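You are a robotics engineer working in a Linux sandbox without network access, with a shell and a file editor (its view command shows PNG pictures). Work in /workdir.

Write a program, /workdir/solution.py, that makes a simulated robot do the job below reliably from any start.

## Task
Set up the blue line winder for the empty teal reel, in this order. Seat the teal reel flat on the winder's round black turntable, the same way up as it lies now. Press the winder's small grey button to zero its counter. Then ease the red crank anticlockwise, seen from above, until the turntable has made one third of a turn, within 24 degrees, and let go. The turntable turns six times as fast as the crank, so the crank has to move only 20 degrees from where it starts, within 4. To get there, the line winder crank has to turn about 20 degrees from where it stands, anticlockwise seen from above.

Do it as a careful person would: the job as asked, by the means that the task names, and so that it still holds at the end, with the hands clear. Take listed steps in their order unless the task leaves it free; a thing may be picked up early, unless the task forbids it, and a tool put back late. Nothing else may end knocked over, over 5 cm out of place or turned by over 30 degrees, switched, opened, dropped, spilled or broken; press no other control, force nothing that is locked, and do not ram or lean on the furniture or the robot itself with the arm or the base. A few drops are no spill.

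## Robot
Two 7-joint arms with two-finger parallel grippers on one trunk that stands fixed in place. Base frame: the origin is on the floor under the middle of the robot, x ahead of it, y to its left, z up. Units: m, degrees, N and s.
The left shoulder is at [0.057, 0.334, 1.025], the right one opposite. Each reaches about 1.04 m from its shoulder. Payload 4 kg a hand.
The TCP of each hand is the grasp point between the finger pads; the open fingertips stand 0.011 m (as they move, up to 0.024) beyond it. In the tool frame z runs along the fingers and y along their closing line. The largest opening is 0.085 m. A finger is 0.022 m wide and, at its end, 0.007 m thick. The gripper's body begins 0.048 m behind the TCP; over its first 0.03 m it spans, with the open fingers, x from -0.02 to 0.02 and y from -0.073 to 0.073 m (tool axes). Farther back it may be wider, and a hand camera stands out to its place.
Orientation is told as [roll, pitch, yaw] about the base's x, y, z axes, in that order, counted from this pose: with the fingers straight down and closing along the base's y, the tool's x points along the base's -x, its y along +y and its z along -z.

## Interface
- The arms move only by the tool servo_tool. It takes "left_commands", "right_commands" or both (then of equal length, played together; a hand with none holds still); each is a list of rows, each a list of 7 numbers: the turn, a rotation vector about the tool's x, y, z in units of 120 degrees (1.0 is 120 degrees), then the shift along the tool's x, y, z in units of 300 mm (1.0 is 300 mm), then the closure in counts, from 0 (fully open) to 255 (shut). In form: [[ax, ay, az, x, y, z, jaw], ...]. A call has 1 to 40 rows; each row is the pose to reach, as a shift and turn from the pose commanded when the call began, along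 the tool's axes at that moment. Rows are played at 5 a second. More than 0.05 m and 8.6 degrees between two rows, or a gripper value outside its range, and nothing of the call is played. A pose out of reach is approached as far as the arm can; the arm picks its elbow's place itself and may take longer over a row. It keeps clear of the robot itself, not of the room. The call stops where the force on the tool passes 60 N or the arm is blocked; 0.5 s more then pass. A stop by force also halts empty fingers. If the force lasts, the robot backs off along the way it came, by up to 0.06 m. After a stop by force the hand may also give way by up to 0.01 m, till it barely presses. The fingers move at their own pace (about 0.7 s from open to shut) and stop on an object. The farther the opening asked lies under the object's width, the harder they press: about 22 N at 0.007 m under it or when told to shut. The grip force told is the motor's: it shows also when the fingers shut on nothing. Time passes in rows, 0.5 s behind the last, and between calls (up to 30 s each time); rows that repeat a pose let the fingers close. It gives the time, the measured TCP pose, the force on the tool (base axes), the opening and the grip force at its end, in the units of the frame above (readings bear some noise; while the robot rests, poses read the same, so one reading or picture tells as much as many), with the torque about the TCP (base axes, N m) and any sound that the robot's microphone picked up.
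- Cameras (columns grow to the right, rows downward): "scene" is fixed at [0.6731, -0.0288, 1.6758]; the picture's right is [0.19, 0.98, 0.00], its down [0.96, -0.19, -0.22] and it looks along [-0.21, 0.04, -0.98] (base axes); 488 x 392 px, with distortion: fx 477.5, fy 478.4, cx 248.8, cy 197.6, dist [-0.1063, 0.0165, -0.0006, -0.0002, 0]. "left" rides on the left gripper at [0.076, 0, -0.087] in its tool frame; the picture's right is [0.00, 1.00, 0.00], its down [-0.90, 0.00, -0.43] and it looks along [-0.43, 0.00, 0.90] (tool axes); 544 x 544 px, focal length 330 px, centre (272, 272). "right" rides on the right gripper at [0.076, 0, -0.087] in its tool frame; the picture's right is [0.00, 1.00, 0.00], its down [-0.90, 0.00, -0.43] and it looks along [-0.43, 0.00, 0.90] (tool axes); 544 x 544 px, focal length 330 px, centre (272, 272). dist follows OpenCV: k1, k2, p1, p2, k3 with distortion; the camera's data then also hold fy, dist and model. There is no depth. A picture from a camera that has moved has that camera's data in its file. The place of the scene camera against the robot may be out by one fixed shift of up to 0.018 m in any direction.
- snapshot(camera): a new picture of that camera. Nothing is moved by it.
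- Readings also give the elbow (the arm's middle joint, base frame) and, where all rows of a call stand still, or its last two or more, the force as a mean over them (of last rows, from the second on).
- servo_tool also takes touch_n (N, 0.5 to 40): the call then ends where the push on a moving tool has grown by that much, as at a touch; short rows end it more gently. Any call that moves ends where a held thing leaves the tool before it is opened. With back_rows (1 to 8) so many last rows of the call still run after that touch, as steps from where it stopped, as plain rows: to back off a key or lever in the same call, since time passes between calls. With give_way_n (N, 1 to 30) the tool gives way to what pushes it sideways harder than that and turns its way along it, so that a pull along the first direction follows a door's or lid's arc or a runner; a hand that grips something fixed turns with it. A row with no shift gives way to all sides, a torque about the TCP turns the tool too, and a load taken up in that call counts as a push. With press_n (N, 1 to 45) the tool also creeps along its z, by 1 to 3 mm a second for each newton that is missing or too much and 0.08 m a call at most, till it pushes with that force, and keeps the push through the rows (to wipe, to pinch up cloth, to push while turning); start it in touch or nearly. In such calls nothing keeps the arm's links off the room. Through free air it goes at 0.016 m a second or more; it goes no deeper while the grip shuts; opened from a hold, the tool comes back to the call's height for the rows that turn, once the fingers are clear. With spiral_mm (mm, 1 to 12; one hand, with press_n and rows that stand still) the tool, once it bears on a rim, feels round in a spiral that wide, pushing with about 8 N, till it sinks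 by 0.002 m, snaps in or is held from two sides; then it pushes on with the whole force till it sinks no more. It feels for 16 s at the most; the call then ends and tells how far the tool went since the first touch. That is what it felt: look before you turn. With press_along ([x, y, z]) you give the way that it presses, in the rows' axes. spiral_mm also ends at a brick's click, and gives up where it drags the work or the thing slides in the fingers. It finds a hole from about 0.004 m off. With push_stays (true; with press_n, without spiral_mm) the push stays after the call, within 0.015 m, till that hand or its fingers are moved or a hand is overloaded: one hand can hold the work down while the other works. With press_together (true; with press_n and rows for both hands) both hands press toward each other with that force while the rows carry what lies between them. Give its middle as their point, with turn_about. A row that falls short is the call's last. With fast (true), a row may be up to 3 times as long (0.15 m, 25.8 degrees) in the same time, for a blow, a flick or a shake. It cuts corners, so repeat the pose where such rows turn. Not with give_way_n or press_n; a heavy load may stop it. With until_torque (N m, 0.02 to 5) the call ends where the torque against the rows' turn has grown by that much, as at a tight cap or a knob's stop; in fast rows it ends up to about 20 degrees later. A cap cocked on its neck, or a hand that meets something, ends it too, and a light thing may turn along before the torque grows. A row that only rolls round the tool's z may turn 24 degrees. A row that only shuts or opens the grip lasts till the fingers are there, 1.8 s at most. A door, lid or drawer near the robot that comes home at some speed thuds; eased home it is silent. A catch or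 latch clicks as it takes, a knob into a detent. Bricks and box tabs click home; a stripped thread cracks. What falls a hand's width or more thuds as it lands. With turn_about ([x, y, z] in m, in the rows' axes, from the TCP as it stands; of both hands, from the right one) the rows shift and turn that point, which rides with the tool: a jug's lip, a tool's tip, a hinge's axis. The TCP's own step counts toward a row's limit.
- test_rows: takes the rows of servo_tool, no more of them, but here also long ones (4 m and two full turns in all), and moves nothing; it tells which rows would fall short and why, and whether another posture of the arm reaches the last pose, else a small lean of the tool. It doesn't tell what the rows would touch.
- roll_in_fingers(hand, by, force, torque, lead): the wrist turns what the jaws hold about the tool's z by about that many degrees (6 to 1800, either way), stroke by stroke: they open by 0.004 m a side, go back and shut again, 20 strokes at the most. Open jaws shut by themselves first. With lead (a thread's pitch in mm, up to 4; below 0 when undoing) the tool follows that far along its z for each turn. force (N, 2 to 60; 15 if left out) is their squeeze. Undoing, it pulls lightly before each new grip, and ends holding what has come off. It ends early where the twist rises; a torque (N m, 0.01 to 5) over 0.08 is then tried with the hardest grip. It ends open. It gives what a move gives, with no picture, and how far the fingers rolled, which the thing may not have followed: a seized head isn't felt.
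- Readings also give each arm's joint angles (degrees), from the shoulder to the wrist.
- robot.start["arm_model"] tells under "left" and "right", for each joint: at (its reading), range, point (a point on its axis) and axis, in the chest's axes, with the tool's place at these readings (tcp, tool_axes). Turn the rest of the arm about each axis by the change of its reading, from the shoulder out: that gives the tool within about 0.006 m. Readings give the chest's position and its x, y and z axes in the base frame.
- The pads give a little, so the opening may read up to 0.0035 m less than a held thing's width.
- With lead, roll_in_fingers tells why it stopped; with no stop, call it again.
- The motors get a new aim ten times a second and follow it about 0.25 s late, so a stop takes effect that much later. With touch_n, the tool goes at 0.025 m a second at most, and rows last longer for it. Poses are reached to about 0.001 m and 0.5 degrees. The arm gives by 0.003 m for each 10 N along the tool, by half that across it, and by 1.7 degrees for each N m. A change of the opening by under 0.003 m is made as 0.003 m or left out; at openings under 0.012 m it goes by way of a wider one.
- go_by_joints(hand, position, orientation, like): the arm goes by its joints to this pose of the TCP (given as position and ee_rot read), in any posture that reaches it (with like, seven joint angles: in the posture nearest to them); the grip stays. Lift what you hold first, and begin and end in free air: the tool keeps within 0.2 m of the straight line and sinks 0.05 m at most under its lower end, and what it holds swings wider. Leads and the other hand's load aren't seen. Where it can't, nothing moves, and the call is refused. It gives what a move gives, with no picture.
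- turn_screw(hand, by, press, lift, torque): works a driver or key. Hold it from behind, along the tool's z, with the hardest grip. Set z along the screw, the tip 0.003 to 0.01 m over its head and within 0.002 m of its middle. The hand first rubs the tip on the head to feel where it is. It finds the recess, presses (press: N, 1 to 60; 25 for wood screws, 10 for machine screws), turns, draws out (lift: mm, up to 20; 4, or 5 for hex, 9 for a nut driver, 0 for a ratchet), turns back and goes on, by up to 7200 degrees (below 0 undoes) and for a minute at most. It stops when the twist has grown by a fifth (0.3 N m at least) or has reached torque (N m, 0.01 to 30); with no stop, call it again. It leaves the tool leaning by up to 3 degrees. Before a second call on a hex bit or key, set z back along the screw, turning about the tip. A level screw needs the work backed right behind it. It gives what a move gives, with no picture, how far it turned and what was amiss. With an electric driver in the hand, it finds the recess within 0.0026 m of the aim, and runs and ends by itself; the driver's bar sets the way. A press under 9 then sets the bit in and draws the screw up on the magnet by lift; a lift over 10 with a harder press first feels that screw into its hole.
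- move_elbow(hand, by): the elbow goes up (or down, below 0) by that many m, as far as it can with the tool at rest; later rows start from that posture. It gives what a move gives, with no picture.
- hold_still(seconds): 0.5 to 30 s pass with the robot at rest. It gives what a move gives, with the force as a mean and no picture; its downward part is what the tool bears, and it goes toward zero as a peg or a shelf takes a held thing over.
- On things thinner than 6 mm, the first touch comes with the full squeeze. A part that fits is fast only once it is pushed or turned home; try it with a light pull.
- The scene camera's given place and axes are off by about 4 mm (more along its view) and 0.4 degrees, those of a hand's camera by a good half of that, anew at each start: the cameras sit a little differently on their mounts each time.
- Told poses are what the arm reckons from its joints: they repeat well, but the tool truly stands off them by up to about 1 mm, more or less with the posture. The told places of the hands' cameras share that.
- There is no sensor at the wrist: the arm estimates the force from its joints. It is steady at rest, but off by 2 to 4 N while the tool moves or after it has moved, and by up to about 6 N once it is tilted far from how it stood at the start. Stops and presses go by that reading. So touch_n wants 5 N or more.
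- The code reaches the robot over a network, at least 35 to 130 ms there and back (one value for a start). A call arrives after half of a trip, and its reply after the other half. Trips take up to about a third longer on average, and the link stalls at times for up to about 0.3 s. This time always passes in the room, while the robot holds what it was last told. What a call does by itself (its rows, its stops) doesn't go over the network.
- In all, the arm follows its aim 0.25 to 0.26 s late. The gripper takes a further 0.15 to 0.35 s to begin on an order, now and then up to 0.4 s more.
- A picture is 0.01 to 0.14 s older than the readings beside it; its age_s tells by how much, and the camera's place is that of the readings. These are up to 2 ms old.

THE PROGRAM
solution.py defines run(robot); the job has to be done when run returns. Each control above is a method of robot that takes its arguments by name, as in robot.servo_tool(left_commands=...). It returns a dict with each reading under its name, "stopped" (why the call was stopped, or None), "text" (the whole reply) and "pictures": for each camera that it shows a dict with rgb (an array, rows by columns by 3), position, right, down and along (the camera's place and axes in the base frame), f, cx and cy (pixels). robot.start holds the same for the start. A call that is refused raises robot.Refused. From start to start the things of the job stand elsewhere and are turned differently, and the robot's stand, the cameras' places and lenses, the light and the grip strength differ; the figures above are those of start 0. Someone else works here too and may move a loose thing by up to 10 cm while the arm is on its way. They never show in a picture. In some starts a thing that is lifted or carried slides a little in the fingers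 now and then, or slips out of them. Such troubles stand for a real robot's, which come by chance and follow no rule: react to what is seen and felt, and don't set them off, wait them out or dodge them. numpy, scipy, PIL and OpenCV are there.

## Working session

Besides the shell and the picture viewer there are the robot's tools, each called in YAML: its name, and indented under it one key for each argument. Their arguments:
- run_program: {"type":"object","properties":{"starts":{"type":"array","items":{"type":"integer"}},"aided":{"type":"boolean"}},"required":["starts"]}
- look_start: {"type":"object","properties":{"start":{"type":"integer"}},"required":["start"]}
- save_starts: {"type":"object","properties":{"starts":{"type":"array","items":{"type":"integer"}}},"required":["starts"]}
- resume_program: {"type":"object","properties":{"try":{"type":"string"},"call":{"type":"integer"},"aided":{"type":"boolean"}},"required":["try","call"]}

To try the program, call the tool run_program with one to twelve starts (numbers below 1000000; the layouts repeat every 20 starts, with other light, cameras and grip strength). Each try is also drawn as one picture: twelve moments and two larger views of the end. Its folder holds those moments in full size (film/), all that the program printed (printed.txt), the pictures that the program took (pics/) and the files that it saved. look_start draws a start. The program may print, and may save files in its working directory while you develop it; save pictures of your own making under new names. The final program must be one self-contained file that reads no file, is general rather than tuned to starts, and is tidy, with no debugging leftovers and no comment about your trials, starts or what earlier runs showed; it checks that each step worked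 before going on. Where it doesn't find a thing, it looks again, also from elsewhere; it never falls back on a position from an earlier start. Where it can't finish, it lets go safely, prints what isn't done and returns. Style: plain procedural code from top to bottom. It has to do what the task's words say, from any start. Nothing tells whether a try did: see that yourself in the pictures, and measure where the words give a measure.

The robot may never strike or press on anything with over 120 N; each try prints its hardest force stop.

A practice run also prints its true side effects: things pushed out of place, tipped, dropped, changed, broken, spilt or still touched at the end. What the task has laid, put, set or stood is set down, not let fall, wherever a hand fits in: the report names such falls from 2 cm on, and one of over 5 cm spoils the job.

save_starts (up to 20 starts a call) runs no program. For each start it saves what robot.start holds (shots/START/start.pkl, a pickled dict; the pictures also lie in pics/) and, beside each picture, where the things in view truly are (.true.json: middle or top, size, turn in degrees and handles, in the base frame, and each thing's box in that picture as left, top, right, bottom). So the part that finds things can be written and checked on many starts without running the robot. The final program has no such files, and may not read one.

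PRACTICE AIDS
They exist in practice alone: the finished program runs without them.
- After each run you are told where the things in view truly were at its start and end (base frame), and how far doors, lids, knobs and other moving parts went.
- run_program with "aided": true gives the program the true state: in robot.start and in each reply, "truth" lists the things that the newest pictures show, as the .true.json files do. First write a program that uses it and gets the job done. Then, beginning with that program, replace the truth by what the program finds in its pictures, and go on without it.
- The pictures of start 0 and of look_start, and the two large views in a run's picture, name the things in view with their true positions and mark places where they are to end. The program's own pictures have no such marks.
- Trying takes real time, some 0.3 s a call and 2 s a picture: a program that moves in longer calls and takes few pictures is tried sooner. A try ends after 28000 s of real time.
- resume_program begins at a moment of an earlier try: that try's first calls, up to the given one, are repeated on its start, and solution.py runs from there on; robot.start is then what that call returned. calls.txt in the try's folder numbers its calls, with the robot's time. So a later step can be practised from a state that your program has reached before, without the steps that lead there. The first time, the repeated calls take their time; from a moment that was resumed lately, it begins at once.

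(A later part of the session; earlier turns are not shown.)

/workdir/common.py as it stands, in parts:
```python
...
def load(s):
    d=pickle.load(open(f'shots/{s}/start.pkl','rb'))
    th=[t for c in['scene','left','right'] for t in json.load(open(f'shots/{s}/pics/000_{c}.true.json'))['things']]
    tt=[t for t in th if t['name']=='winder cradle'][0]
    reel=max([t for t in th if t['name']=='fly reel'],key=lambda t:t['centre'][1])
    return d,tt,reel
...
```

```bash
cd /workdir && cat lib0.py && cat solution.py | tail -120 && cat common.py t4.py mm.py lg.py
```

```text
import numpy as np, cv2, pickle
from scipy.spatial.transform import Rotation as Rot
R0=np.diag([-1.,1.,-1.])
def rot_of(rpy): return Rot.from_euler('xyz',rpy,degrees=True).as_matrix()@R0
def Rz(a): return Rot.from_euler('z',a,degrees=True).as_matrix()
def Ry(a): return Rot.from_euler('y',a,degrees=True).as_matrix()
def lean(az,tilt=30,roll=180): return Rz(az)@Ry(-tilt)@R0@Rz(roll)
class S: pass
st=S()
def init(robot):
    st.robot=robot; st.last=robot.start
    st.jaw={h:int(np.clip(round(255*(1-robot.start[h+'_width']/0.085)),0,255)) for h in ('left','right')}
def pose(h): return np.array(st.last[h+'_position']),rot_of(st.last[h+'_ee_rot'])
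def rep(h,r,tag=''):
    ex=[l for l in r['text'].split('\n') if not l.startswith(('left_','right_','chest','time_s')) and 'joints allow' not in l]
    print(f"t={r['time_s']}",tag,h,r[h+'_position'],r[h+'_ee_rot'],'F',r[h+'_wrist_force'],'T',r[h+'_wrist_torque'],'w',r[h+'_width'],r[h+'_grip_force'],'q',r[h+'_joint angles'],'stop',r['stopped'],ex)
def move(h,p,R=None,jaw=None,step=0.04,astep=7.5,hold=0,**kw):
    p0,Ra=pose(h)
    if R is None: R=Ra
    if p is None: p=p0
    if jaw is None: jaw=st.jaw[h]
    p=np.array(p,float)
    rv=Rot.from_matrix(Ra.T@R).as_rotvec(degrees=True); d=Ra.T@(p-p0)
    n=int(max(1,np.ceil(np.linalg.norm(d)/step),np.ceil(np.linalg.norm(rv)/astep)))
    rows=[list(map(float,np.r_[rv/120*(i/n),d/0.3*(i/n),jaw])) for i in range(1,n+1)]
    rows+=[rows[-1]]*hold
    r=st.robot.servo_tool(**{h+'_commands':rows},**kw)
    st.jaw[h]=jaw; st.last=r
    rep(h,r,str(np.round(p,4)))
    return r
def rel(h,d,**kw): return move(h,pose(h)[0]+d,**kw)
def flip(h):
    s=-1 if h=='left' else 1
    rows=[[0,0,s*20*i/120,0,0,0,st.jaw[h]] for i in range(1,10)]
    st.last=st.robot.servo_tool(**{h+'_commands':rows}); rep(h,st.last,'flip')
def snap(c,name):
    r=st.robot.snapshot(camera=c)
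    p=r['pictures'][c]
    pickle.dump({'pic':p,'truth':r.get('truth'),'r':{k:v for k,v in r.items() if k!='pictures'}},open(name+'.pkl','wb'))
    return r
def view(h,target,dist,R,name):
    along=R@np.array([-0.43,0,0.903]); cam=np.array(target)-dist*along
    p=cam-R@np.array([0.076,0,-0.087])
    move(h,p,R,hold=2)
    snap(h,name)
def tr(r):
    for t in r.get('truth') or []:
        if 'reel' in t['name'] or 'winder' in t['name']: print('    ',{k:v for k,v in t.items() if k in('name','centre','top','yaw','tilt','now','foot_top_z')})
import numpy as np, cv2, pickle
from scipy.spatial.transform import Rotation as Rot
R0=np.diag([-1.,1.,-1.])
def rot_of(rpy): return Rot.from_euler('xyz',rpy,degrees=True).as_matrix()@R0
def Rz(a): return Rot.from_euler('z',a,degrees=True).as_matrix()
def Ry(a): return Rot.from_euler('y',a,degrees=True).as_matrix()
def lean(az,tilt=30,roll=180): return Rz(az)@Ry(-tilt)@R0@Rz(roll)
class S: pass
st=S()
def init(robot):
    st.robot=robot; st.last=robot.start
    st.jaw={h:int(np.clip(round(255*(1-robot.start[h+'_width']/0.085)),0,255)) for h in ('left','right')}
def pose(h): return np.array(st.last[h+'_position']),rot_of(st.last[h+'_ee_rot'])
def rep(h,r,tag=''):
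    ex=[l for l in r['text'].split('\n') if not l.startswith(('left_','right_','chest','time_s')) and 'joints allow' not in l]
    print(f"t={r['time_s']}",tag,h,r[h+'_position'],r[h+'_ee_rot'],'F',r[h+'_wrist_force'],'T',r[h+'_wrist_torque'],'w',r[h+'_width'],r[h+'_grip_force'],'q',r[h+'_joint angles'],'stop',r['stopped'],ex)
def move(h,p,R=None,jaw=None,step=0.04,astep=7.5,hold=0,**kw):
    p0,Ra=pose(h)
    if R is None: R=Ra
    if p is None: p=p0
    if jaw is None: jaw=st.jaw[h]
    p=np.array(p,float)
    rv=Rot.from_matrix(Ra.T@R).as_rotvec(degrees=True); d=Ra.T@(p-p0)
    n=int(max(1,np.ceil(np.linalg.norm(d)/step),np.ceil(np.linalg.norm(rv)/astep)))
    rows=[list(map(float,np.r_[rv/120*(i/n),d/0.3*(i/n),jaw])) for i in range(1,n+1)]
    rows+=[rows[-1]]*hold
    r=st.robot.servo_tool(**{h+'_commands':rows},**kw)
    st.jaw[h]=jaw; st.last=r
    rep(h,r,str(np.round(p,4)))
    return r
def rel(h,d,**kw): return move(h,pose(h)[0]+d,**kw)
def flip(h):
    s=-1 if h=='left' else 1
    rows=[[0,0,s*20*i/120,0,0,0,st.jaw[h]] for i in range(1,10)]
    st.last=st.robot.servo_tool(**{h+'_commands':rows}); rep(h,st.last,'flip')
def snap(c,name):
    r=st.robot.snapshot(camera=c)
    p=r['pictures'][c]
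    pickle.dump({'pic':p,'truth':r.get('truth'),'r':{k:v for k,v in r.items() if k!='pictures'}},open(name+'.pkl','wb'))
    return r
def view(h,target,dist,R,name):
    along=R@np.array([-0.43,0,0.903]); cam=np.array(target)-dist*along
    p=cam-R@np.array([0.076,0,-0.087])
    move(h,p,R,hold=2)
    snap(h,name)
def tr(r):
    for t in r.get('truth') or []:
        if 'reel' in t['name'] or 'winder' in t['name']: print('    ',{k:v for k,v in t.items() if k in('name','centre','top','yaw','tilt','now','foot_top_z')})
def J(w): return int(round(255*(1-w/0.085)))
def tipto(h,p,R,off=(-0.009,0,0.024),**kw): return move(h,np.array(p)-R@np.array(off),R,**kw)
def run(robot):
    init(robot)
    knob=np.array([0.575,0.039,0.788]); tt=np.array([0.72,0.13,0.794]); bt=np.array([0.665,-0.03,0.794])
    h='left'; R=lean(0); Z=np.array([0,0,1.])
    flip(h)
    tipto(h,knob+0.07*Z,R,jaw=J(0.026),hold=1)
    tipto(h,knob+0.025*Z,R,hold=1); tr(snap(h,'pre'))
    tipto(h,knob+0.008*Z,R,hold=1)
    tipto(h,knob-0.006*Z,R,step=0.002,touch_n=5)
    print('tip',pose(h)[0]+pose(h)[1]@[-0.011,0,0.024])
    rel(h,0.002*Z,hold=1); tr(snap(h,'at'))
    move(h,None,jaw=255,hold=3); tr(snap(h,'grip'))
    p0=pose(h)[0]
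    rel(h,0.05*Z,step=0.012,hold=1); tr(snap(h,'lift'))
    st.last=robot.hold_still(seconds=1); rep(h,st.last)
    d=tt-[0.575,0.07,0.76]
    move(h,p0+d+0.016*Z,R,step=0.015,hold=2); tr(snap(h,'hover'))
    move(h,p0+d-0.006*Z,R,step=0.002,touch_n=5); print('rel',pose(h)[0]-p0-d); tr(snap(h,'down'))
    move(h,None,jaw=J(0.026),hold=3); tr(snap(h,'open'))
    rel(h,0.05*Z,step=0.015,hold=1); tr(snap(h,'after'))
    rel(h,0.05*Z,hold=1)
    move(h,[0.5,0.3,1.05],R)
    h='right'; R=lean(20); flip(h)
    tipto(h,bt+0.12*Z-R[:,2]*[1,1,0]*0.08,R,jaw=255,hold=1); tr(snap(h,'b_over'))
    tipto(h,bt+0.02*Z,R,off=(-0.011,0,0.024),hold=1); tr(snap(h,'b_pre')); snap('scene','s_bpre')
    tipto(h,bt+0.004*Z,R,off=(-0.011,0,0.024),hold=1)
    for k in range(10):
        r=tipto(h,bt+(0.003-0.001*k)*Z,R,off=(-0.011,0,0.024),hold=2)
        print('tip',pose(h)[0]+pose(h)[1]@[-0.011,0,0.024]); tr(snap(h,'b_%d'%k))
        if r['right_wrist_force'][2]>12: break
    tipto(h,bt+0.02*Z,R,off=(-0.011,0,0.024),hold=1); tr(snap(h,'b_post'))
    tipto(h,bt+0.13*Z-R[:,2]*[1,1,0]*0.08,R,hold=1)
    piv=np.array([0.74,-0.01,0.866])
    def at(a): return piv+Rz(a)@[-0.05,0,0]
    R=lean(0)
    tipto(h,at(0)+0.05*Z,R,off=(0,0,0.012),jaw=J(0.04),hold=2); tr(snap(h,'c_pre'))
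    tipto(h,at(0)+0.004*Z,R,off=(0,0,0.012),step=0.015,hold=2); tr(snap(h,'c_at'))
    move(h,None,jaw=255,hold=3); tr(snap(h,'c_grip'))
    for a in(5,10,15,20):
        tipto(h,at(a)+0.004*Z,lean(a),off=(0,0,0.012),step=0.001,astep=1,hold=2); tr(snap(h,'c_%d'%a))
    move(h,None,jaw=J(0.04),hold=3); tr(snap(h,'c_open'))
    rel(h,0.06*Z,step=0.015,hold=1); tr(snap(h,'c_after')); tr(snap('scene','s_end'))
import pickle,json,glob,os,numpy as np,cv2
STARTS=sorted(int(s) for s in os.listdir('shots'))
def load(s):
    d=pickle.load(open(f'shots/{s}/start.pkl','rb'))
    th=[t for c in['scene','left','right'] for t in json.load(open(f'shots/{s}/pics/000_{c}.true.json'))['things']]
    tt=[t for t in th if t['name']=='winder cradle'][0]
    reel=max([t for t in th if t['name']=='fly reel'],key=lambda t:t['centre'][1])
    return d,tt,reel
def proj(P,p):
    A=np.array([p['right'],p['down'],p['along']]).T
    q=(np.array(P)-p['position'])@A; u=q[...,:2]/q[...,2:]
    if 'dist' in p:
        r2=(u**2).sum(-1,keepdims=True); u=u*(1+p['dist'][0]*r2+p['dist'][1]*r2**2)
    return u*[p['f'],p.get('fy',p['f'])]+[p['cx']-.5,p['cy']-.5]
from p1_vision import *
import pickle,time
np.set_printoptions(precision=1,suppress=True,linewidth=150)
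def L(run,n): return pickle.load(open(f'runs/{run}/{n}.pkl','rb'))
def truth(d):
    t=[t for t in d['truth'] if t['name']=='fly reel' and t['centre'][1]>0]
    if not t: return None
    t=t[0]; ax=spin('z',t['yaw'])
    return np.array([*t['centre'][:2],t['centre'][2]-0.023])-ax@[0,0.003,0],ax
for run,ns in(('002_start8','reel_top reel_a reel_b reel_c tt_a cr_a'),('003_start10','over r0 r1 r2 r3 r4 closed c0'),('004_start10','pre at grip lift hover down open after c_pre c_10 c_after')):
    for n in ns.split():
        d=L(run,n); p=d['pic']; T=truth(d)
        g=spot_reel(p,T[0][2]+0.005); t=time.time()
        pose,e,f=fit_reel(p,g)
        print(run,n,'guess',(g-T[0])*1000,'err',(pose[0]-T[0])*1000,'yaw %.1f tilt %.1f'%(wrap(bearing(pose[1][:,0])-bearing(T[1][:,0])),tilt(pose[1])),'expl %.2f found %.2f  %.2fs'%(e,f,time.time()-t))
W=np.array([0.72,0.13,0.794]); off=np.array([0.004,-0.003,0])
def show(x,ref): return None if x is None else ((x-ref)*1000,round(LOG[-1],2))
for run,ns in(('003_start10','over t0 t1 t2 t3 closed c0 c1 c2 b0'),('004_start10','lift b_over c_pre c_after')):
    for n in ns.split():
        p=L(run,n)['pic']; a=18.9 if n=='c_after' else 0
        H=W+HUB*[1,1,0]+spin('z',a)@[-0.05,0,HANDLE_TOP]
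        print(n,'dish',show(fit_dish(p,W+off,0.01),W),'hub',show(fit_round(p,greyness(p),W+HUB+off,HUB_RADIUS,0,0.01),W+HUB),'btn',show(fit_round(p,greyness(p),W+BUTTON+off,BUTTON_RADIUS,0,0.01),W+BUTTON),'handle',show(fit_round(p,redness(p),H+off,HANDLE_RADIUS,HANDLE_LENGTH,0.01),H))
import pickle,cv2,numpy as np,sys
run=sys.argv[1]; names=sys.argv[2:]
ims=[]
for n in names:
    im=pickle.load(open(f'{run}/{n}.pkl','rb'))['pic']['rgb'][:,:,::-1].copy()
    im=cv2.copyMakeBorder(im,0,544-im.shape[0],0,544-im.shape[1],0)
    cv2.putText(im,n,(5,20),0,0.7,(0,255,255),2); ims.append(im)
c=3 if len(ims)!=4 else 2
while len(ims)%c: ims.append(np.zeros_like(ims[0]))
cv2.imwrite('view/m.png',np.vstack([np.hstack(ims[i:i+c]) for i in range(0,len(ims),c)]))
import sys,re
prev={}
for l in open(sys.argv[1]+'/printed.txt'):
    l=l.rstrip()
    if l.startswith('     {'):
        d=eval(l); 
        if d['name'] in('winder cradle','line winder supply spool'): continue
        if d['name']=='fly reel' and abs(d['centre'][1]-float(sys.argv[2]))<0.002: continue
        if prev.get(d['name'])!=d: print('      ',*d.values())
        prev[d['name']]=d
    else: print(re.sub(r" q \[.*?\]",'',re.sub(r"\[[ \d.-]+\] (left|right)",'',l)).replace('stop None []',''))
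```

View /workdir/start0/pics/000_scene.png

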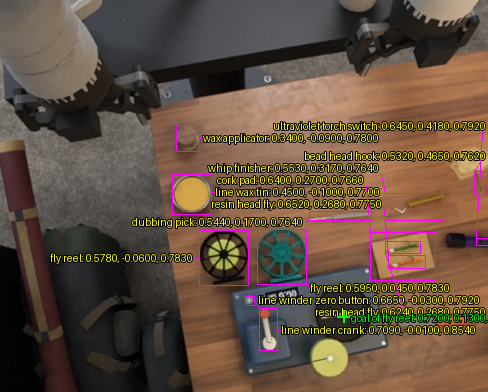

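```bash
cd /workdir && python mm.py runs/004_start10 pre at grip lift hover down open after c_pre && python lg.py runs/004_start10 -0.06 | head -120
```

```text
t=3.1 flip left [0.4359, 0.1452, 1.0692] [0.1, 0.2, -179.9] F [0.0, -0.1, -0.9] T [0.03, 0.13, 0.05] w 0.085 0.1 
t=5.3  [0.5695, 0.0401, 0.8828] [0.0, 29.8, -179.9] F [-1.4, 1.1, -0.3] T [0.06, -0.24, 0.01] w 0.0257 0.1 
t=6.6  [0.5716, 0.0389, 0.838] [0.0, 29.9, -180.0] F [-1.0, -0.1, -1.9] T [0.21, -0.19, 0.15] w 0.0257 0.0 
       fly reel [0.578, 0.07, 0.783] -90.0 0 [0.76, 0.806]
       line winder zero button [0.665, -0.03, 0.792] -0.0
       line winder crank [0.709, -0.01, 0.854] 0.0
       line winder cradle [0.72, 0.13, 0.794] 0.0
t=7.8  [0.5709, 0.0387, 0.8219] [0.0, 29.9, -180.0] F [-1.7, 0.4, -0.1] T [0.02, -0.2, 0.14] w 0.0257 0.1 
t=9.8  [0.5712, 0.0392, 0.8142] [0.0, 29.8, -180.0] F [-0.8, 0.0, 0.3] T [0.17, -0.04, 0.15] w 0.0257 0.0 stop stopped in row 7 (left hand): the force on the tool changed by as much as was asked; the commanded pose now lies on the row's line, as far along as the tool got ["stopped in row 7 (left hand): the force on the tool changed by as much as was asked; the commanded pose now lies on the row's line, as far along as the tool got"]
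tip [0.57358196 0.0392     0.78790692]
t=10.8  [0.5711, 0.0389, 0.8163] [0.1, 29.9, -180.0] F [-0.5, 0.0, -0.7] T [0.19, -0.1, 0.04] w 0.0257 0.1 
t=12.8  [0.5709, 0.0389, 0.8161] [-0.5, 30.1, 179.8] F [-0.4, 1.5, -0.4] T [0.02, -0.12, -0.1] w 0.009 38.1 
t=14.7  [0.5711, 0.0389, 0.8661] [-0.4, 30.1, 179.8] F [-0.8, 1.3, -2.9] T [-0.08, -0.1, -0.01] w 0.009 37.5 
       fly reel [0.578, 0.07, 0.833] -90.0 0 [0.81, 0.856]
t=16.5  left [0.5711, 0.0391, 0.8659] [-0.4, 30.1, 179.8] F [-0.8, 1.2, -2.7] T [-0.06, -0.08, -0.01] w 0.009 38.3 
t=19.7  [0.7156, 0.0983, 0.8657] [0.4, 30.0, 179.8] F [-2.2, -1.2, -2.0] T [0.32, -0.3, 0.17] w 0.009 38.0 
       fly reel [0.723, 0.129, 0.832] -90.0 1 [0.809, 0.856]
t=22.8  [0.7168, 0.0988, 0.8507] [-0.1, 30.3, -179.9] F [-1.7, 0.3, -1.2] T [-0.02, -0.33, 0.21] w 0.009 37.9 stop stopped in row 11 (left hand): the force on the tool changed by as much as was asked; the commanded pose now lies on the row's line, as far along as the tool got ["stopped in row 11 (left hand): the force on the tool changed by as much as was asked; the commanded pose now lies on the row's line, as far along as the tool got"]
rel [ 9.e-04 -1.e-04  6.e-04]
       fly reel [0.724, 0.13, 0.818] -90.0 0 [0.794, 0.841]
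       line winder crank [0.709, -0.01, 0.854] 0.1
       line winder cradle [0.72, 0.13, 0.794] 0.4
t=24.8  [0.7158, 0.0993, 0.8506] [-0.1, 30.3, -179.9] F [-1.8, -0.4, -1.2] T [0.12, -0.37, 0.22] w 0.0261 0.1 
       fly reel [0.723, 0.13, 0.817] -90.0 0 [0.794, 0.84]
       line winder crank [0.709, -0.01, 0.854] 0.0
       line winder cradle [0.72, 0.13, 0.794] 0.1
t=26.5  [0.7158, 0.0988, 0.9006] [-0.1, 30.3, -179.9] F [-0.8, -0.6, -1.1] T [0.23, -0.04, 0.05] w 0.0261 0.0 
t=27.9  [0.7158, 0.0994, 0.9504] [-0.1, 30.3, -180.0] F [-0.4, 0.4, -0.4] T [0.15, -0.04, 0.07] w 0.0261 0.2 
t=30.9  [0.5009, 0.2987, 1.0513] [-0.2, 30.0, 180.0] F [-0.9, -0.1, -0.5] T [0.16, -0.2, 0.13] w 0.0261 0.2 
t=34.2 flip right [0.43, -0.1619, 1.1337] [0.0, -0.1, 179.8] F [1.0, -1.4, -1.0] T [0.26, 0.19, -0.09] w 0.085 0.2 
t=36.7  [0.6229, -0.0458, 0.9394] [0.2, 29.9, -159.7] F [2.1, -2.2, 0.0] T [0.57, 0.4, 0.34] w 0.0 30.9 
t=38.2  [0.6627, -0.0306, 0.8401] [-0.1, 30.0, -159.9] F [-1.1, -1.8, -1.3] T [0.29, -0.09, 0.23] w 0.0 30.3 
t=39.5  [0.6629, -0.0314, 0.8249] [-0.1, 30.1, -160.4] F [0.2, -0.3, 1.3] T [0.1, 0.19, 0.17] w 0.0 30.6 
t=40.7  [0.6626, -0.03, 0.8227] [-0.1, 30.1, -160.0] F [0.9, -1.7, 0.3] T [0.38, 0.22, 0.33] w 0.0 30.1 
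tip [ 0.6649533  -0.02909889  0.79641978]
t=42.1  [0.6628, -0.0312, 0.8229] [-0.1, 30.1, -159.9] F [0.2, -1.4, -0.4] T [0.21, 0.22, 0.19] w 0.0 30.5 
tip [ 0.66515172 -0.03029479  0.79661978]
t=43.5  [0.6626, -0.0305, 0.8212] [0.3, 29.7, -159.7] F [0.8, -0.7, 0.8] T [0.26, 0.26, 0.18] w 0.0 30.6 
tip [ 0.66483441 -0.02980745  0.79490308]
t=44.8  [0.6623, -0.0304, 0.8206] [-0.1, 30.1, -160.5] F [1.8, -0.1, 0.6] T [0.28, 0.42, 0.01] w 0.0 30.1 
tip [ 0.66466107 -0.02951946  0.79431978]
t=46.2  [0.663, -0.0315, 0.8193] [-0.1, 30.1, -160.0] F [0.2, -0.3, 0.2] T [0.29, 0.14, 0.06] w 0.0 28.1 
tip [ 0.6653533  -0.03059889  0.79301978]
       line winder zero button [0.665, -0.03, 0.791] 0.0004
t=47.5  [0.6633, -0.0308, 0.8187] [-0.1, 30.1, -159.9] F [-0.9, -2.1, 1.9] T [0.36, 0.15, 0.07] w 0.0 27.6 
tip [ 0.66565172 -0.02989479  0.79241978]
       line winder zero button [0.665, -0.03, 0.79] 0.001
t=48.9  [0.6628, -0.0302, 0.8171] [0.3, 29.8, -159.7] F [0.9, -1.7, 3.3] T [0.44, 0.22, 0.14] w 0.0 27.2 stop None ['heard: click']
tip [ 0.66507745 -0.02949153  0.7908072 ]
       line winder zero button [0.665, -0.03, 0.789] 0.0023
t=50.3  [0.662, -0.0308, 0.8168] [-0.1, 30.2, -159.9] F [1.6, 0.2, 3.7] T [0.27, 0.48, 0.26] w 0.0 28.0 
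tip [ 0.66439479 -0.02987903  0.79052422]
       line winder zero button [0.665, -0.03, 0.789] 0.0029
t=51.6  [0.6623, -0.0312, 0.8164] [-0.1, 29.9, -160.3] F [0.4, -0.6, 5.9] T [0.24, 0.59, 0.21] w 0.0 27.9 
tip [ 0.6645716  -0.03034216  0.79011114]
       line winder zero button [0.665, -0.03, 0.788] 0.003
t=53.0  [0.6623, -0.0312, 0.8163] [-0.1, 30.0, -160.3] F [-1.0, -1.2, 8.8] T [0.21, 0.62, 0.2] w 0.0 27.6 
tip [ 0.6646148  -0.03032669  0.79001542]
t=54.1  [0.6636, -0.0314, 0.8356] [0.4, 29.9, -159.5] F [0.1, 0.1, 0.3] T [0.15, 0.18, 0.04] w 0.0 31.2 
       line winder zero button [0.665, -0.03, 0.792] -0.0
t=55.9  [0.6229, -0.045, 0.9502] [-0.1, 30.0, -160.3] F [1.1, -0.3, 0.3] T [0.09, 0.29, 0.09] w 0.0 30.6 
t=57.6  [0.6843, -0.0094, 0.9258] [-0.2, 30.1, -180.0] F [-0.3, -1.7, -0.8] T [0.36, 0.08, 0.08] w 0.0402 0.1 
t=59.6  [0.6842, -0.0104, 0.8804] [0.4, 29.9, -179.7] F [-0.8, 0.0, 0.4] T [0.2, 0.16, -0.01] w 0.0402 0.1 
t=61.8  [0.6842, -0.0106, 0.8806] [0.4, 29.9, -179.8] F [-1.2, -0.8, 0.5] T [0.23, 0.18, 0.0] w 0.016 37.5 
       fly reel [0.723, 0.13, 0.817] -91.0 0 [0.794, 0.84]
       line winder crank [0.709, -0.01, 0.854] -0.2
       line winder cradle [0.72, 0.13, 0.794] -1.0
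t=64.1  [0.6841, -0.0149, 0.8807] [0.0, 29.8, -175.0] F [1.0, -2.6, -0.7] T [0.14, 0.06, -0.12] w 0.016 37.8 
       fly reel [0.722, 0.131, 0.817] -64.0 0 [0.794, 0.84]
       line winder crank [0.709, -0.013, 0.854] 4.3
       line winder cradle [0.72, 0.13, 0.794] 26.1
t=66.5  [0.6847, -0.0192, 0.8803] [0.1, 30.2, -170.3] F [2.6, -0.5, 0.6] T [-0.01, 0.33, -0.11] w 0.016 38.0 
       fly reel [0.721, 0.132, 0.817] -38.0 0 [0.794, 0.84]
       line winder crank [0.709, -0.015, 0.854] 8.6
       line winder cradle [0.72, 0.13, 0.794] 51.8
t=68.8  [0.6858, -0.0242, 0.8801] [0.0, 30.0, -164.9] F [-2.2, -1.3, -0.3] T [0.24, 0.06, 0.02] w 0.016 37.8 
       fly reel [0.72, 0.133, 0.817] -7.0 0 [0.794, 0.84]
       line winder crank [0.71, -0.018, 0.854] 13.9
       line winder cradle [0.72, 0.13, 0.794] 83.3
t=71.2  [0.6871, -0.029, 0.8803] [-0.1, 30.1, -159.8] F [-1.3, 0.4, -0.7] T [-0.14, 0.03, -0.07] w 0.016 37.3 
       fly reel [0.719, 0.132, 0.817] 23.0 0 [0.794, 0.84]
       line winder crank [0.71, -0.02, 0.854] 18.8
       line winder cradle [0.72, 0.13, 0.794] 112.6
t=73.4  [0.6878, -0.0295, 0.8806] [-0.1, 30.1, -159.8] F [0.8, 0.7, -1.0] T [0.15, 0.15, -0.09] w 0.0402 0.0 
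       line winder crank [0.71, -0.02, 0.854] 18.9
       line winder cradle [0.72, 0.13, 0.794] 113.1
t=75.5  [0.6879, -0.0301, 0.9407] [-0.1, 30.1, -159.8] F [0.0, 0.4, 0.6] T [0.1, 0.14, -0.11] w 0.0402 0.1 
```

View /workdir/view/m.png

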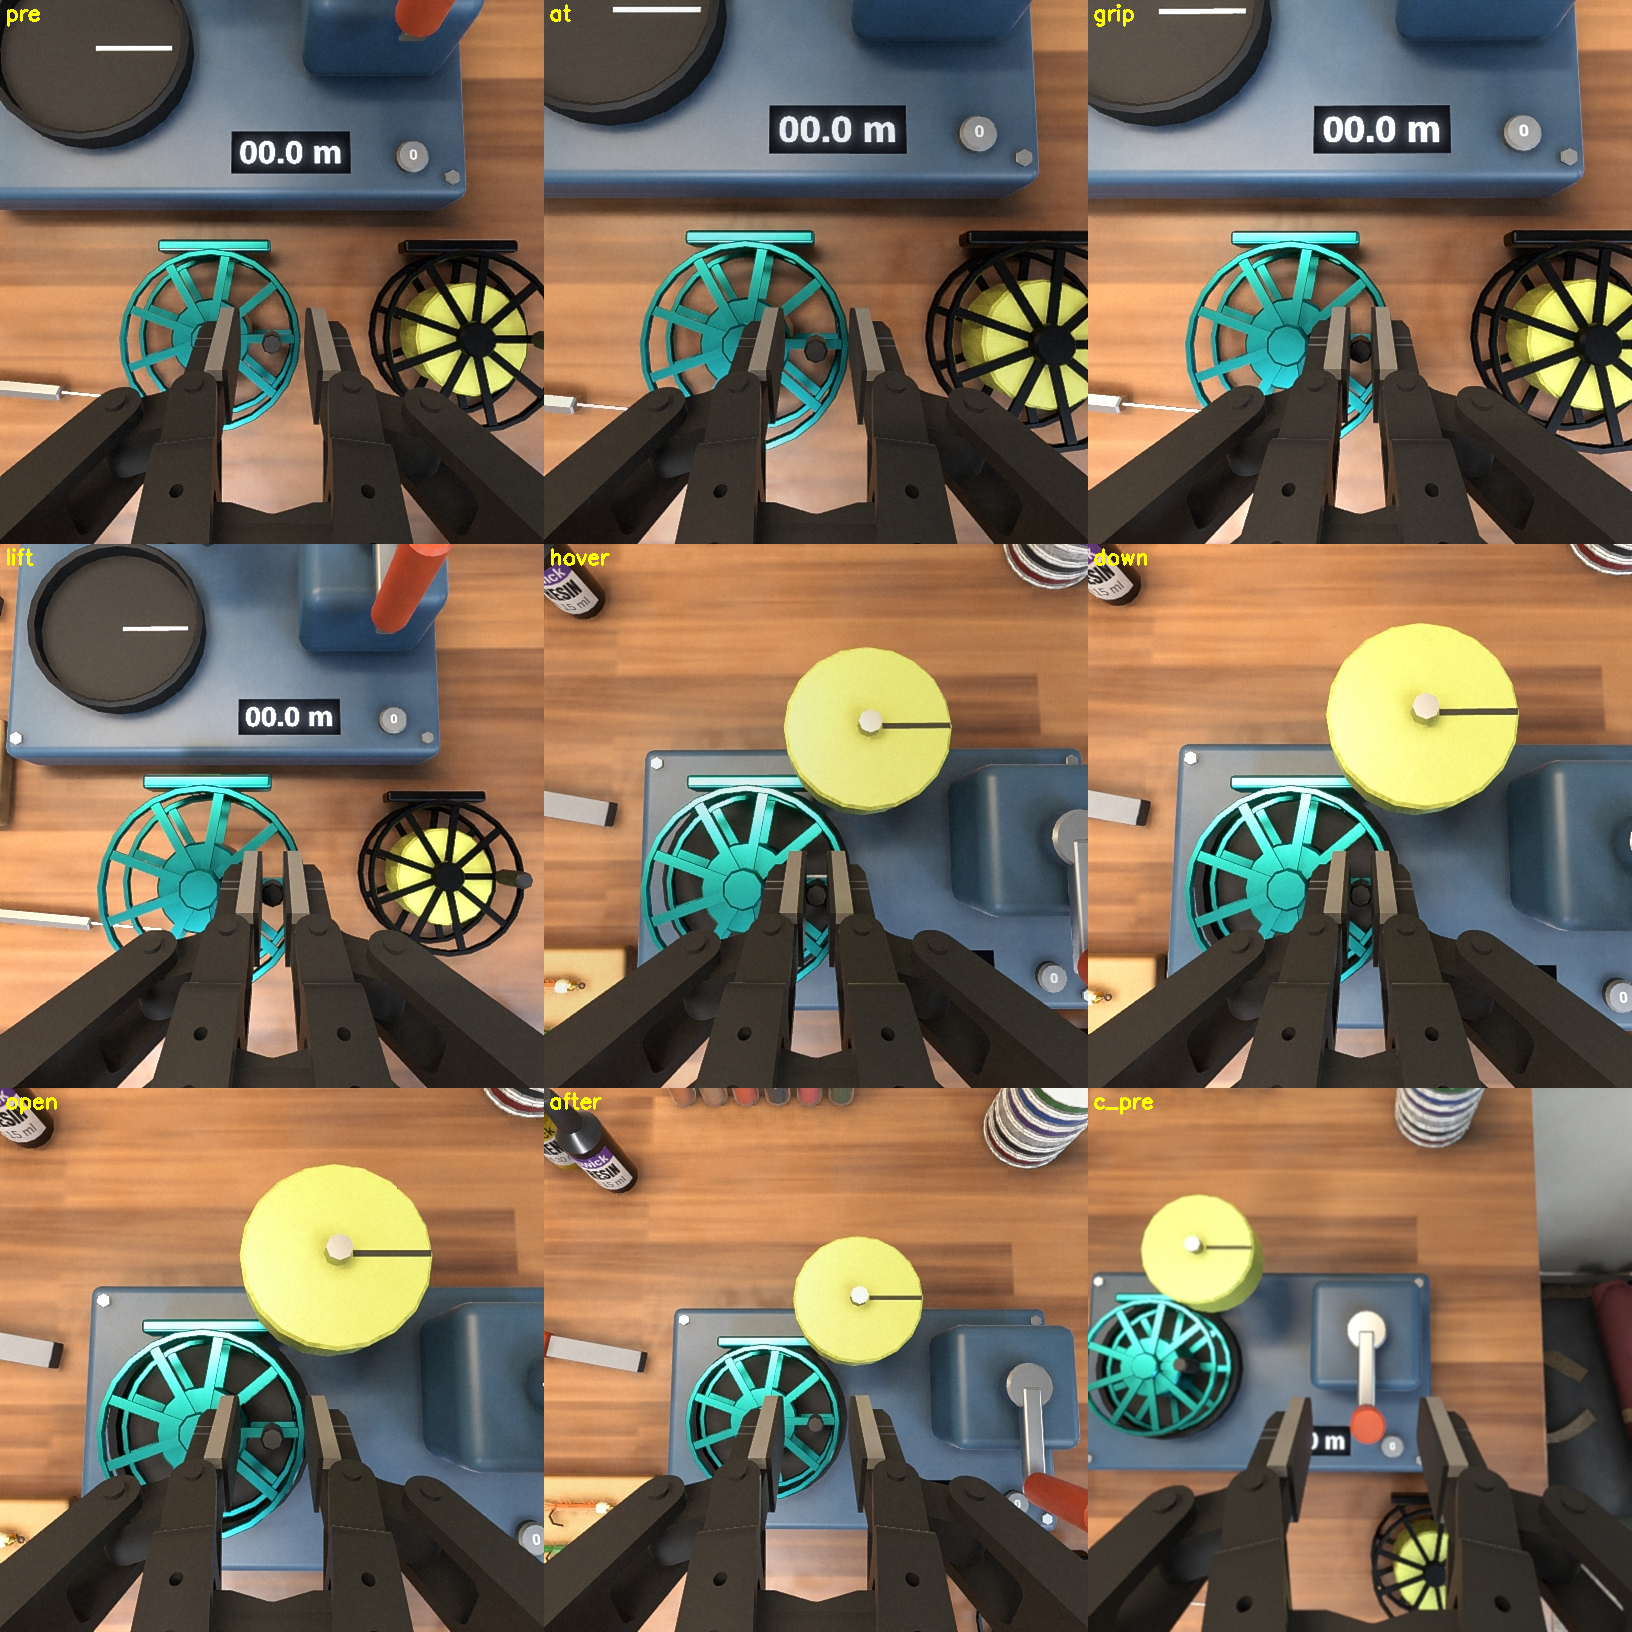

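```bash
cd /workdir && cat fit3.py && python - <<'E'
import pickle,numpy as np
d=pickle.load(open('shots/0/start.pkl','rb'))
print(d.keys())
for h in('left','right'):
    m=d['arm_model'][h]
    print(type(m), m.keys() if isinstance(m,dict) else len(m))
    print(m)
for s in range(0,20):
    d=pickle.load(open(f'shots/{s}/start.pkl','rb'))
    print(s,d['left_position'],d['left_ee_rot'],d['right_position'],d['right_ee_rot'],d['left_joint angles'],d['right_joint angles'])
E
grep -o "t=[0-9.]* .* q \[[^]]*\]" runs/004_start10/printed.txt | sed -E 's/(t=[0-9.]*).*(left|right) (\[[^]]*\]).* q /\1 \2 \3 /' | awk 'NR%3==1'
```

```text
import fitdims as F, numpy as np, cv2, pickle
import p1_vision as V
from fitdims import L,cyl,box,rz,gn,render
def reel(d):
    rc,w,h,zb,zt,sw,ar,f0,f1,fl,fz0,fz1=d
    P=[]
    for z in(zb,zt):
        for k in range(20):
            P.append(np.array([[r*np.cos(t),r*np.sin(t),z+dz] for r in(rc-w/2,rc+w/2) for t in(k*np.pi/10,(k+1)*np.pi/10) for dz in(-h/2,h/2)]))
        for k in range(9): P.append(box(0,rc,-sw/2,sw/2,z-0.0006,z+0.0006)@rz(40*k).T)
    return P+[cyl(ar,0.003,0.025),cyl(0.009,0.028,0.031),box(-fl,fl,f0,f1,fz0,fz1)]
pics=[L(n) for n in['over','r0','r1','r2','r3','r4']]+[L(n,'runs/004_start10') for n in('pre','at')]
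d0=[.0437,.0028,.0025,0.0015,.0265,.0045,.02,.045,.051,.0295,.01,.02]
def parts(x): return [P@rz(-90).T+[x[0],x[1],0.76] for P in reel(x[8:])]
x=np.r_[0.575,0.07,0,-0.001,0.001,np.zeros(3),d0]
for blur,its in((2,3),(1.2,4)):
    M=[cv2.GaussianBlur(V.tealness(p),(0,0),blur) for p in pics]
    def f(x):
        Ps=parts(x); out=[]
        for i,(p,m) in enumerate(zip(pics,M)):
            r=(render(Ps,p,x[2:8],3,blur)-m)
            if i>=6: r[300:]=np.minimum(r[300:],0)
            out.append(r[150:460,90:390].ravel())
        return np.r_[np.concatenate(out),(x[4]-0.001)*3e4]
    x=gn(f,x,np.r_[[2e-4]*5,[1e-3]*3,[2e-4]*12],its)
print(np.round(x[:8],4)); print(dict(zip('rc,w,h,zb,zt,sw,ar,f0,f1,fl,fz0,fz1'.split(','),np.round(x[8:],4).tolist())))
ims=[]
for p in [pics[1],pics[3],pics[7]]:
    t=V.tealness(p); im=(np.dstack([t,render(parts(x),p,x[2:8],3,0.5),t])*255).astype(np.uint8)
    ims.append(cv2.resize(im[150:460,90:390],None,fx=2,fy=2))
cv2.imwrite('view/m.png',np.hstack(ims))
dict_keys(['stopped', 'text', 'time_s', 'left_position', 'left_ee_rot', 'left_wrist_force', 'left_wrist_torque', 'left_width', 'left_grip_force', 'left_joint angles', 'left_elbow', 'right_position', 'right_ee_rot', 'right_wrist_force', 'right_wrist_torque', 'right_width', 'right_grip_force', 'right_joint angles', 'right_elbow', 'chest position', 'chest axes', 'pictures', 'arm_model'])
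<class 'dict'> dict_keys(['at', 'range', 'point', 'axis', 'slides', 'tcp', 'tool_axes'])
{'at': [-35.58, 25.66, -83.85, 84.45, 25.57, 92.22, 133.54], 'range': [[-175.0, 175.0], [-126.0, 126.0], [-175.0, 175.0], [2.0, 145.0], [-175.0, 175.0], [-117.0, 117.0], [-175.0, 175.0]], 'point': [[0.06, 0.33, -0.1284], [0.0569, 0.3344, 0.0], [0.1273, 0.3926, 0.1896], [0.1971, 0.4417, 0.382], [0.3362, 0.2868, 0.3933], [0.409, 0.2099, 0.3977], [0.4092, 0.2096, 0.2302]], 'axis': [[0.0, 0.0, -1.0], [-0.5818, 0.8133, 0.0], [0.3522, 0.2519, 0.9014], [0.6666, 0.6085, -0.4305], [0.688, -0.7246, 0.0411], [0.7252, 0.6886, 0.0008], [0.0022, -0.0012, -1.0]], 'slides': [False, False, False, False, False, False, False], 'tcp': [0.4096, 0.2094, 0.0882], 'tool_axes': [[-1.0, 0.0004, -0.0022], [0.0004, 1.0, -0.0012], [0.0022, -0.0012, -1.0]]}
<class 'dict'> dict_keys(['at', 'range', 'point', 'axis', 'slides', 'tcp', 'tool_axes'])
{'at': [-1.53, 16.1, -36.51, 74.89, 9.5, 92.05, 146.41], 'range': [[-175.0, 175.0], [-126.0, 126.0], [-175.0, 175.0], [2.0, 145.0], [-175.0, 175.0], [-117.0, 117.0], [-175.0, 175.0]], 'point': [[0.06, -0.33, -0.1284], [0.0599, -0.3354, 0.0], [0.118, -0.3433, 0.2021], [0.1728, -0.3396, 0.4053], [0.3429, -0.2193, 0.4137], [0.4311, -0.1607, 0.4174], [0.4309, -0.1605, 0.25]], 'axis': [[0.0, 0.0, 1.0], [0.0267, 0.9996, 0.0], [-0.2773, 0.0074, -0.9608], [-0.5499, 0.8187, 0.165], [-0.8329, -0.5523, -0.0353], [-0.5527, 0.8334, 0.0001], [0.0004, 0.0001, 1.0]], 'slides': [False, False, False, False, False, False, False], 'tcp': [0.4308, -0.1606, 0.1079], 'tool_axes': [[-1.0, 0.0007, 0.0004], [0.0007, 1.0, -0.0001], [-0.0004, -0.0001, -1.0]]}
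0 [0.4096, 0.2093, 1.113] [-0.1, -0.1, 0.0] [0.4308, -0.1607, 1.1329] [0.0, 0.0, -0.1] [-35.6, 25.7, -83.9, 84.4, 25.6, 92.2, 133.5] [-1.5, 16.1, -36.5, 74.9, 9.5, 92.0, 146.4]
1 [0.4413, 0.1268, 1.0649] [-0.2, 0.1, 0.3] [0.4161, -0.1962, 1.1026] [0.1, 0.0, 0.0] [0.2, 21.5, -40.6, 81.8, 13.7, 81.8, 138.9] [-24.9, 17.9, -62.0, 84.6, 15.7, 86.9, 143.1]
2 [0.4442, 0.1195, 1.1315] [0.0, 0.0, 0.0] [0.474, -0.266, 1.0444] [0.0, 0.0, -0.1] [10.5, 19.3, -27.6, 69.6, 8.8, 93.1, 143.6] [-30.1, 25.5, -58.7, 87.0, 22.0, 79.8, 150.0]
3 [0.4399, 0.1365, 1.0875] [0.0, -0.3, 0.0] [0.4332, -0.1546, 1.1262] [0.0, 0.0, -0.1] [-0.2, 19.6, -39.4, 79.6, 12.5, 84.9, 141.5] [1.2, 16.4, -33.7, 75.3, 9.0, 91.0, 146.3]
4 [0.4213, 0.1839, 1.066] [0.0, 0.0, 0.0] [0.4258, -0.1743, 1.1088] [0.0, -0.1, -0.3] [-8.4, 14.8, -39.3, 89.2, 9.5, 79.3, 148.3] [-15.0, 18.1, -53.3, 80.8, 14.5, 88.1, 142.3]
5 [0.4352, 0.149, 1.1238] [0.0, 0.0, 0.0] [0.408, -0.2118, 1.0955] [0.1, 0.0, 0.0] [4.7, 16.4, -29.6, 75.2, 8.0, 90.5, 146.8] [-34.3, 20.3, -73.8, 87.7, 19.4, 86.5, 140.4]
6 [0.4342, 0.1523, 1.0781] [0.0, 0.0, 0.0] [0.4103, -0.2074, 1.1524] [0.0, 0.0, 0.0] [3.1, 16.7, -30.3, 83.3, 8.4, 82.3, 146.5] [-18.9, 12.5, -49.4, 77.3, 9.5, 94.4, 151.0]
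7 [0.5061, 0.1977, 1.045] [0.0, 0.1, 0.0] [0.4194, -0.1887, 1.118] [0.1, -0.1, 0.0] [-12.9, 29.4, -49.0, 77.9, 21.8, 82.5, 144.8] [-21.8, 17.9, -60.2, 81.0, 15.5, 89.7, 142.8]
8 [0.4219, 0.1829, 1.1029] [0.0, 0.0, 0.0] [0.5103, -0.1862, 1.0479] [0.0, 0.0, 0.0] [0.3, 12.5, -27.7, 83.4, 5.8, 85.5, 152.1] [-10.6, 30.0, -48.1, 76.1, 22.0, 83.3, 143.9]
9 [0.4224, 0.1812, 1.0664] [0.0, 0.0, 0.0] [0.423, -0.1797, 1.1106] [0.1, 0.0, 0.0] [-0.9, 13.7, -29.5, 89.0, 6.8, 79.2, 150.8] [-17.5, 18.0, -55.7, 81.2, 14.7, 88.4, 142.8]
10 [0.436, 0.1455, 1.0691] [0.0, 0.0, 0.0] [0.43, -0.1628, 1.1339] [0.0, 0.1, -0.1] [0.1, 18.5, -36.3, 83.7, 11.0, 81.3, 143.4] [-0.2, 15.5, -33.9, 75.0, 8.5, 92.1, 147.5]
11 [0.4343, 0.15, 1.1215] [0.0, 0.0, 0.0] [0.4032, -0.2216, 1.1097] [0.0, -0.3, 0.0] [8.0, 15.6, -24.5, 75.8, 6.4, 89.9, 148.4] [-39.9, 25.6, -87.0, 86.7, 25.8, 91.5, 134.1]
12 [0.4316, 0.1588, 1.1124] [0.0, 0.0, 0.0] [0.4221, -0.1826, 1.095] [0.1, -0.1, 0.0] [7.6, 14.5, -22.9, 78.7, 5.6, 87.9, 149.9] [-19.6, 18.5, -57.7, 84.2, 15.5, 85.7, 142.1]
13 [0.4279, 0.1676, 1.1417] [-0.2, -0.1, -0.2] [0.4111, -0.206, 1.1203] [0.1, -0.1, 0.0] [-11.1, 17.8, -50.3, 74.1, 13.6, 93.9, 143.4] [-29.1, 17.2, -65.9, 82.9, 15.7, 89.8, 144.2]
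14 [0.4311, 0.1596, 1.0942] [0.0, 0.0, 0.0] [0.4145, -0.199, 1.1086] [0.1, -0.1, 0.0] [-12.1, 20.2, -53.1, 81.3, 16.1, 86.4, 139.8] [-25.7, 17.3, -62.4, 84.0, 15.3, 87.7, 143.8]
15 [0.4174, 0.1933, 1.1497] [0.0, 0.0, 0.0] [0.4226, -0.1812, 1.1171] [0.0, 0.0, 0.0] [-11.4, 13.2, -42.6, 76.0, 8.9, 94.2, 150.2] [-18.4, 18.1, -57.0, 80.2, 15.1, 89.7, 142.6]
16 [0.4364, 0.1446, 1.0746] [0.0, -0.1, 0.0] [0.437, -0.1437, 1.1] [0.0, 0.0, 0.0] [-0.4, 18.6, -37.3, 82.8, 11.3, 82.3, 143.0] [3.5, 17.5, -32.0, 78.5, 9.2, 86.5, 145.1]
17 [0.4219, 0.1829, 1.0697] [-0.1, 0.0, 0.0] [0.4189, -0.191, 1.0869] [0.0, -0.1, -0.1] [-23.0, 21.7, -64.1, 88.1, 19.5, 82.4, 137.9] [-22.6, 18.4, -59.8, 86.4, 15.9, 84.2, 142.4]
18 [0.4239, 0.1781, 1.0735] [0.0, 0.0, 0.0] [0.4253, -0.1758, 1.079] [0.0, -0.1, -0.1] [-11.0, 16.3, -44.6, 87.2, 11.5, 81.2, 145.7] [-11.4, 16.8, -46.1, 85.9, 12.2, 82.3, 144.9]
19 [0.4229, 0.1802, 1.1011] [0.0, 0.0, 0.0] [0.4166, -0.1947, 1.0809] [0.1, -0.1, 0.0] [0.2, 12.9, -28.4, 83.4, 6.1, 85.2, 151.5] [-24.2, 18.2, -60.9, 88.0, 16.0, 83.1, 142.6]
t=3.1 left [0.4359, 0.1452, 1.0692] [76.9, 31.9, 85.6, 86.5, -31.9, 90.5, 7.4]
t=7.8 left [0.5709, 0.0387, 0.8219] [76.6, 56.9, 64.0, 104.6, -71.3, 31.7, 20.1]
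t=12.8 left [0.5709, 0.0389, 0.8161] [76.6, 57.4, 63.3, 104.6, -71.7, 30.7, 20.3]
t=19.7 left [0.7156, 0.0983, 0.8657] [56.0, 59.1, 64.2, 83.0, -65.2, 43.3, 20.3]
t=26.5 left [0.7158, 0.0988, 0.9006] [56.7, 56.7, 66.2, 81.1, -60.5, 46.1, 16.3]
t=34.2 right [0.43, -0.1619, 1.1337] [72.1, 21.3, 72.8, 77.4, -20.3, 95.7, -2.8]
t=39.5 right [0.6629, -0.0314, 0.8249] [49.7, 49.8, 36.6, 91.4, -60.5, 24.5, 40.1]
t=43.5 right [0.6626, -0.0305, 0.8212] [49.7, 50.3, 36.6, 91.1, -60.1, 24.7, 40.1]
t=47.5 right [0.6633, -0.0308, 0.8187] [48.8, 50.2, 35.2, 91.4, -61.1, 23.6, 41.4]
t=51.6 right [0.6623, -0.0312, 0.8164] [48.8, 50.3, 35.2, 91.6, -61.1, 23.4, 41.1]
t=55.9 right [0.6229, -0.045, 0.9502] [60.3, 37.3, 51.0, 93.5, -47.1, 37.0, 29.0]
t=61.8 right [0.6842, -0.0106, 0.8806] [62.5, 57.1, 59.2, 77.6, -48.2, 42.5, -1.3]
t=68.8 right [0.6858, -0.0242, 0.8801] [54.0, 49.9, 46.6, 83.3, -51.3, 35.0, 23.5]
t=75.5 right [0.6879, -0.0301, 0.9407] [52.4, 44.8, 47.8, 80.2, -48.1, 41.9, 27.2]
```

```bash
cd /workdir && python mm.py runs/004_start10 b_over b_pre b_6 c_at c_grip c_20 c_open c_after s_end
```

```text
(no output)
```

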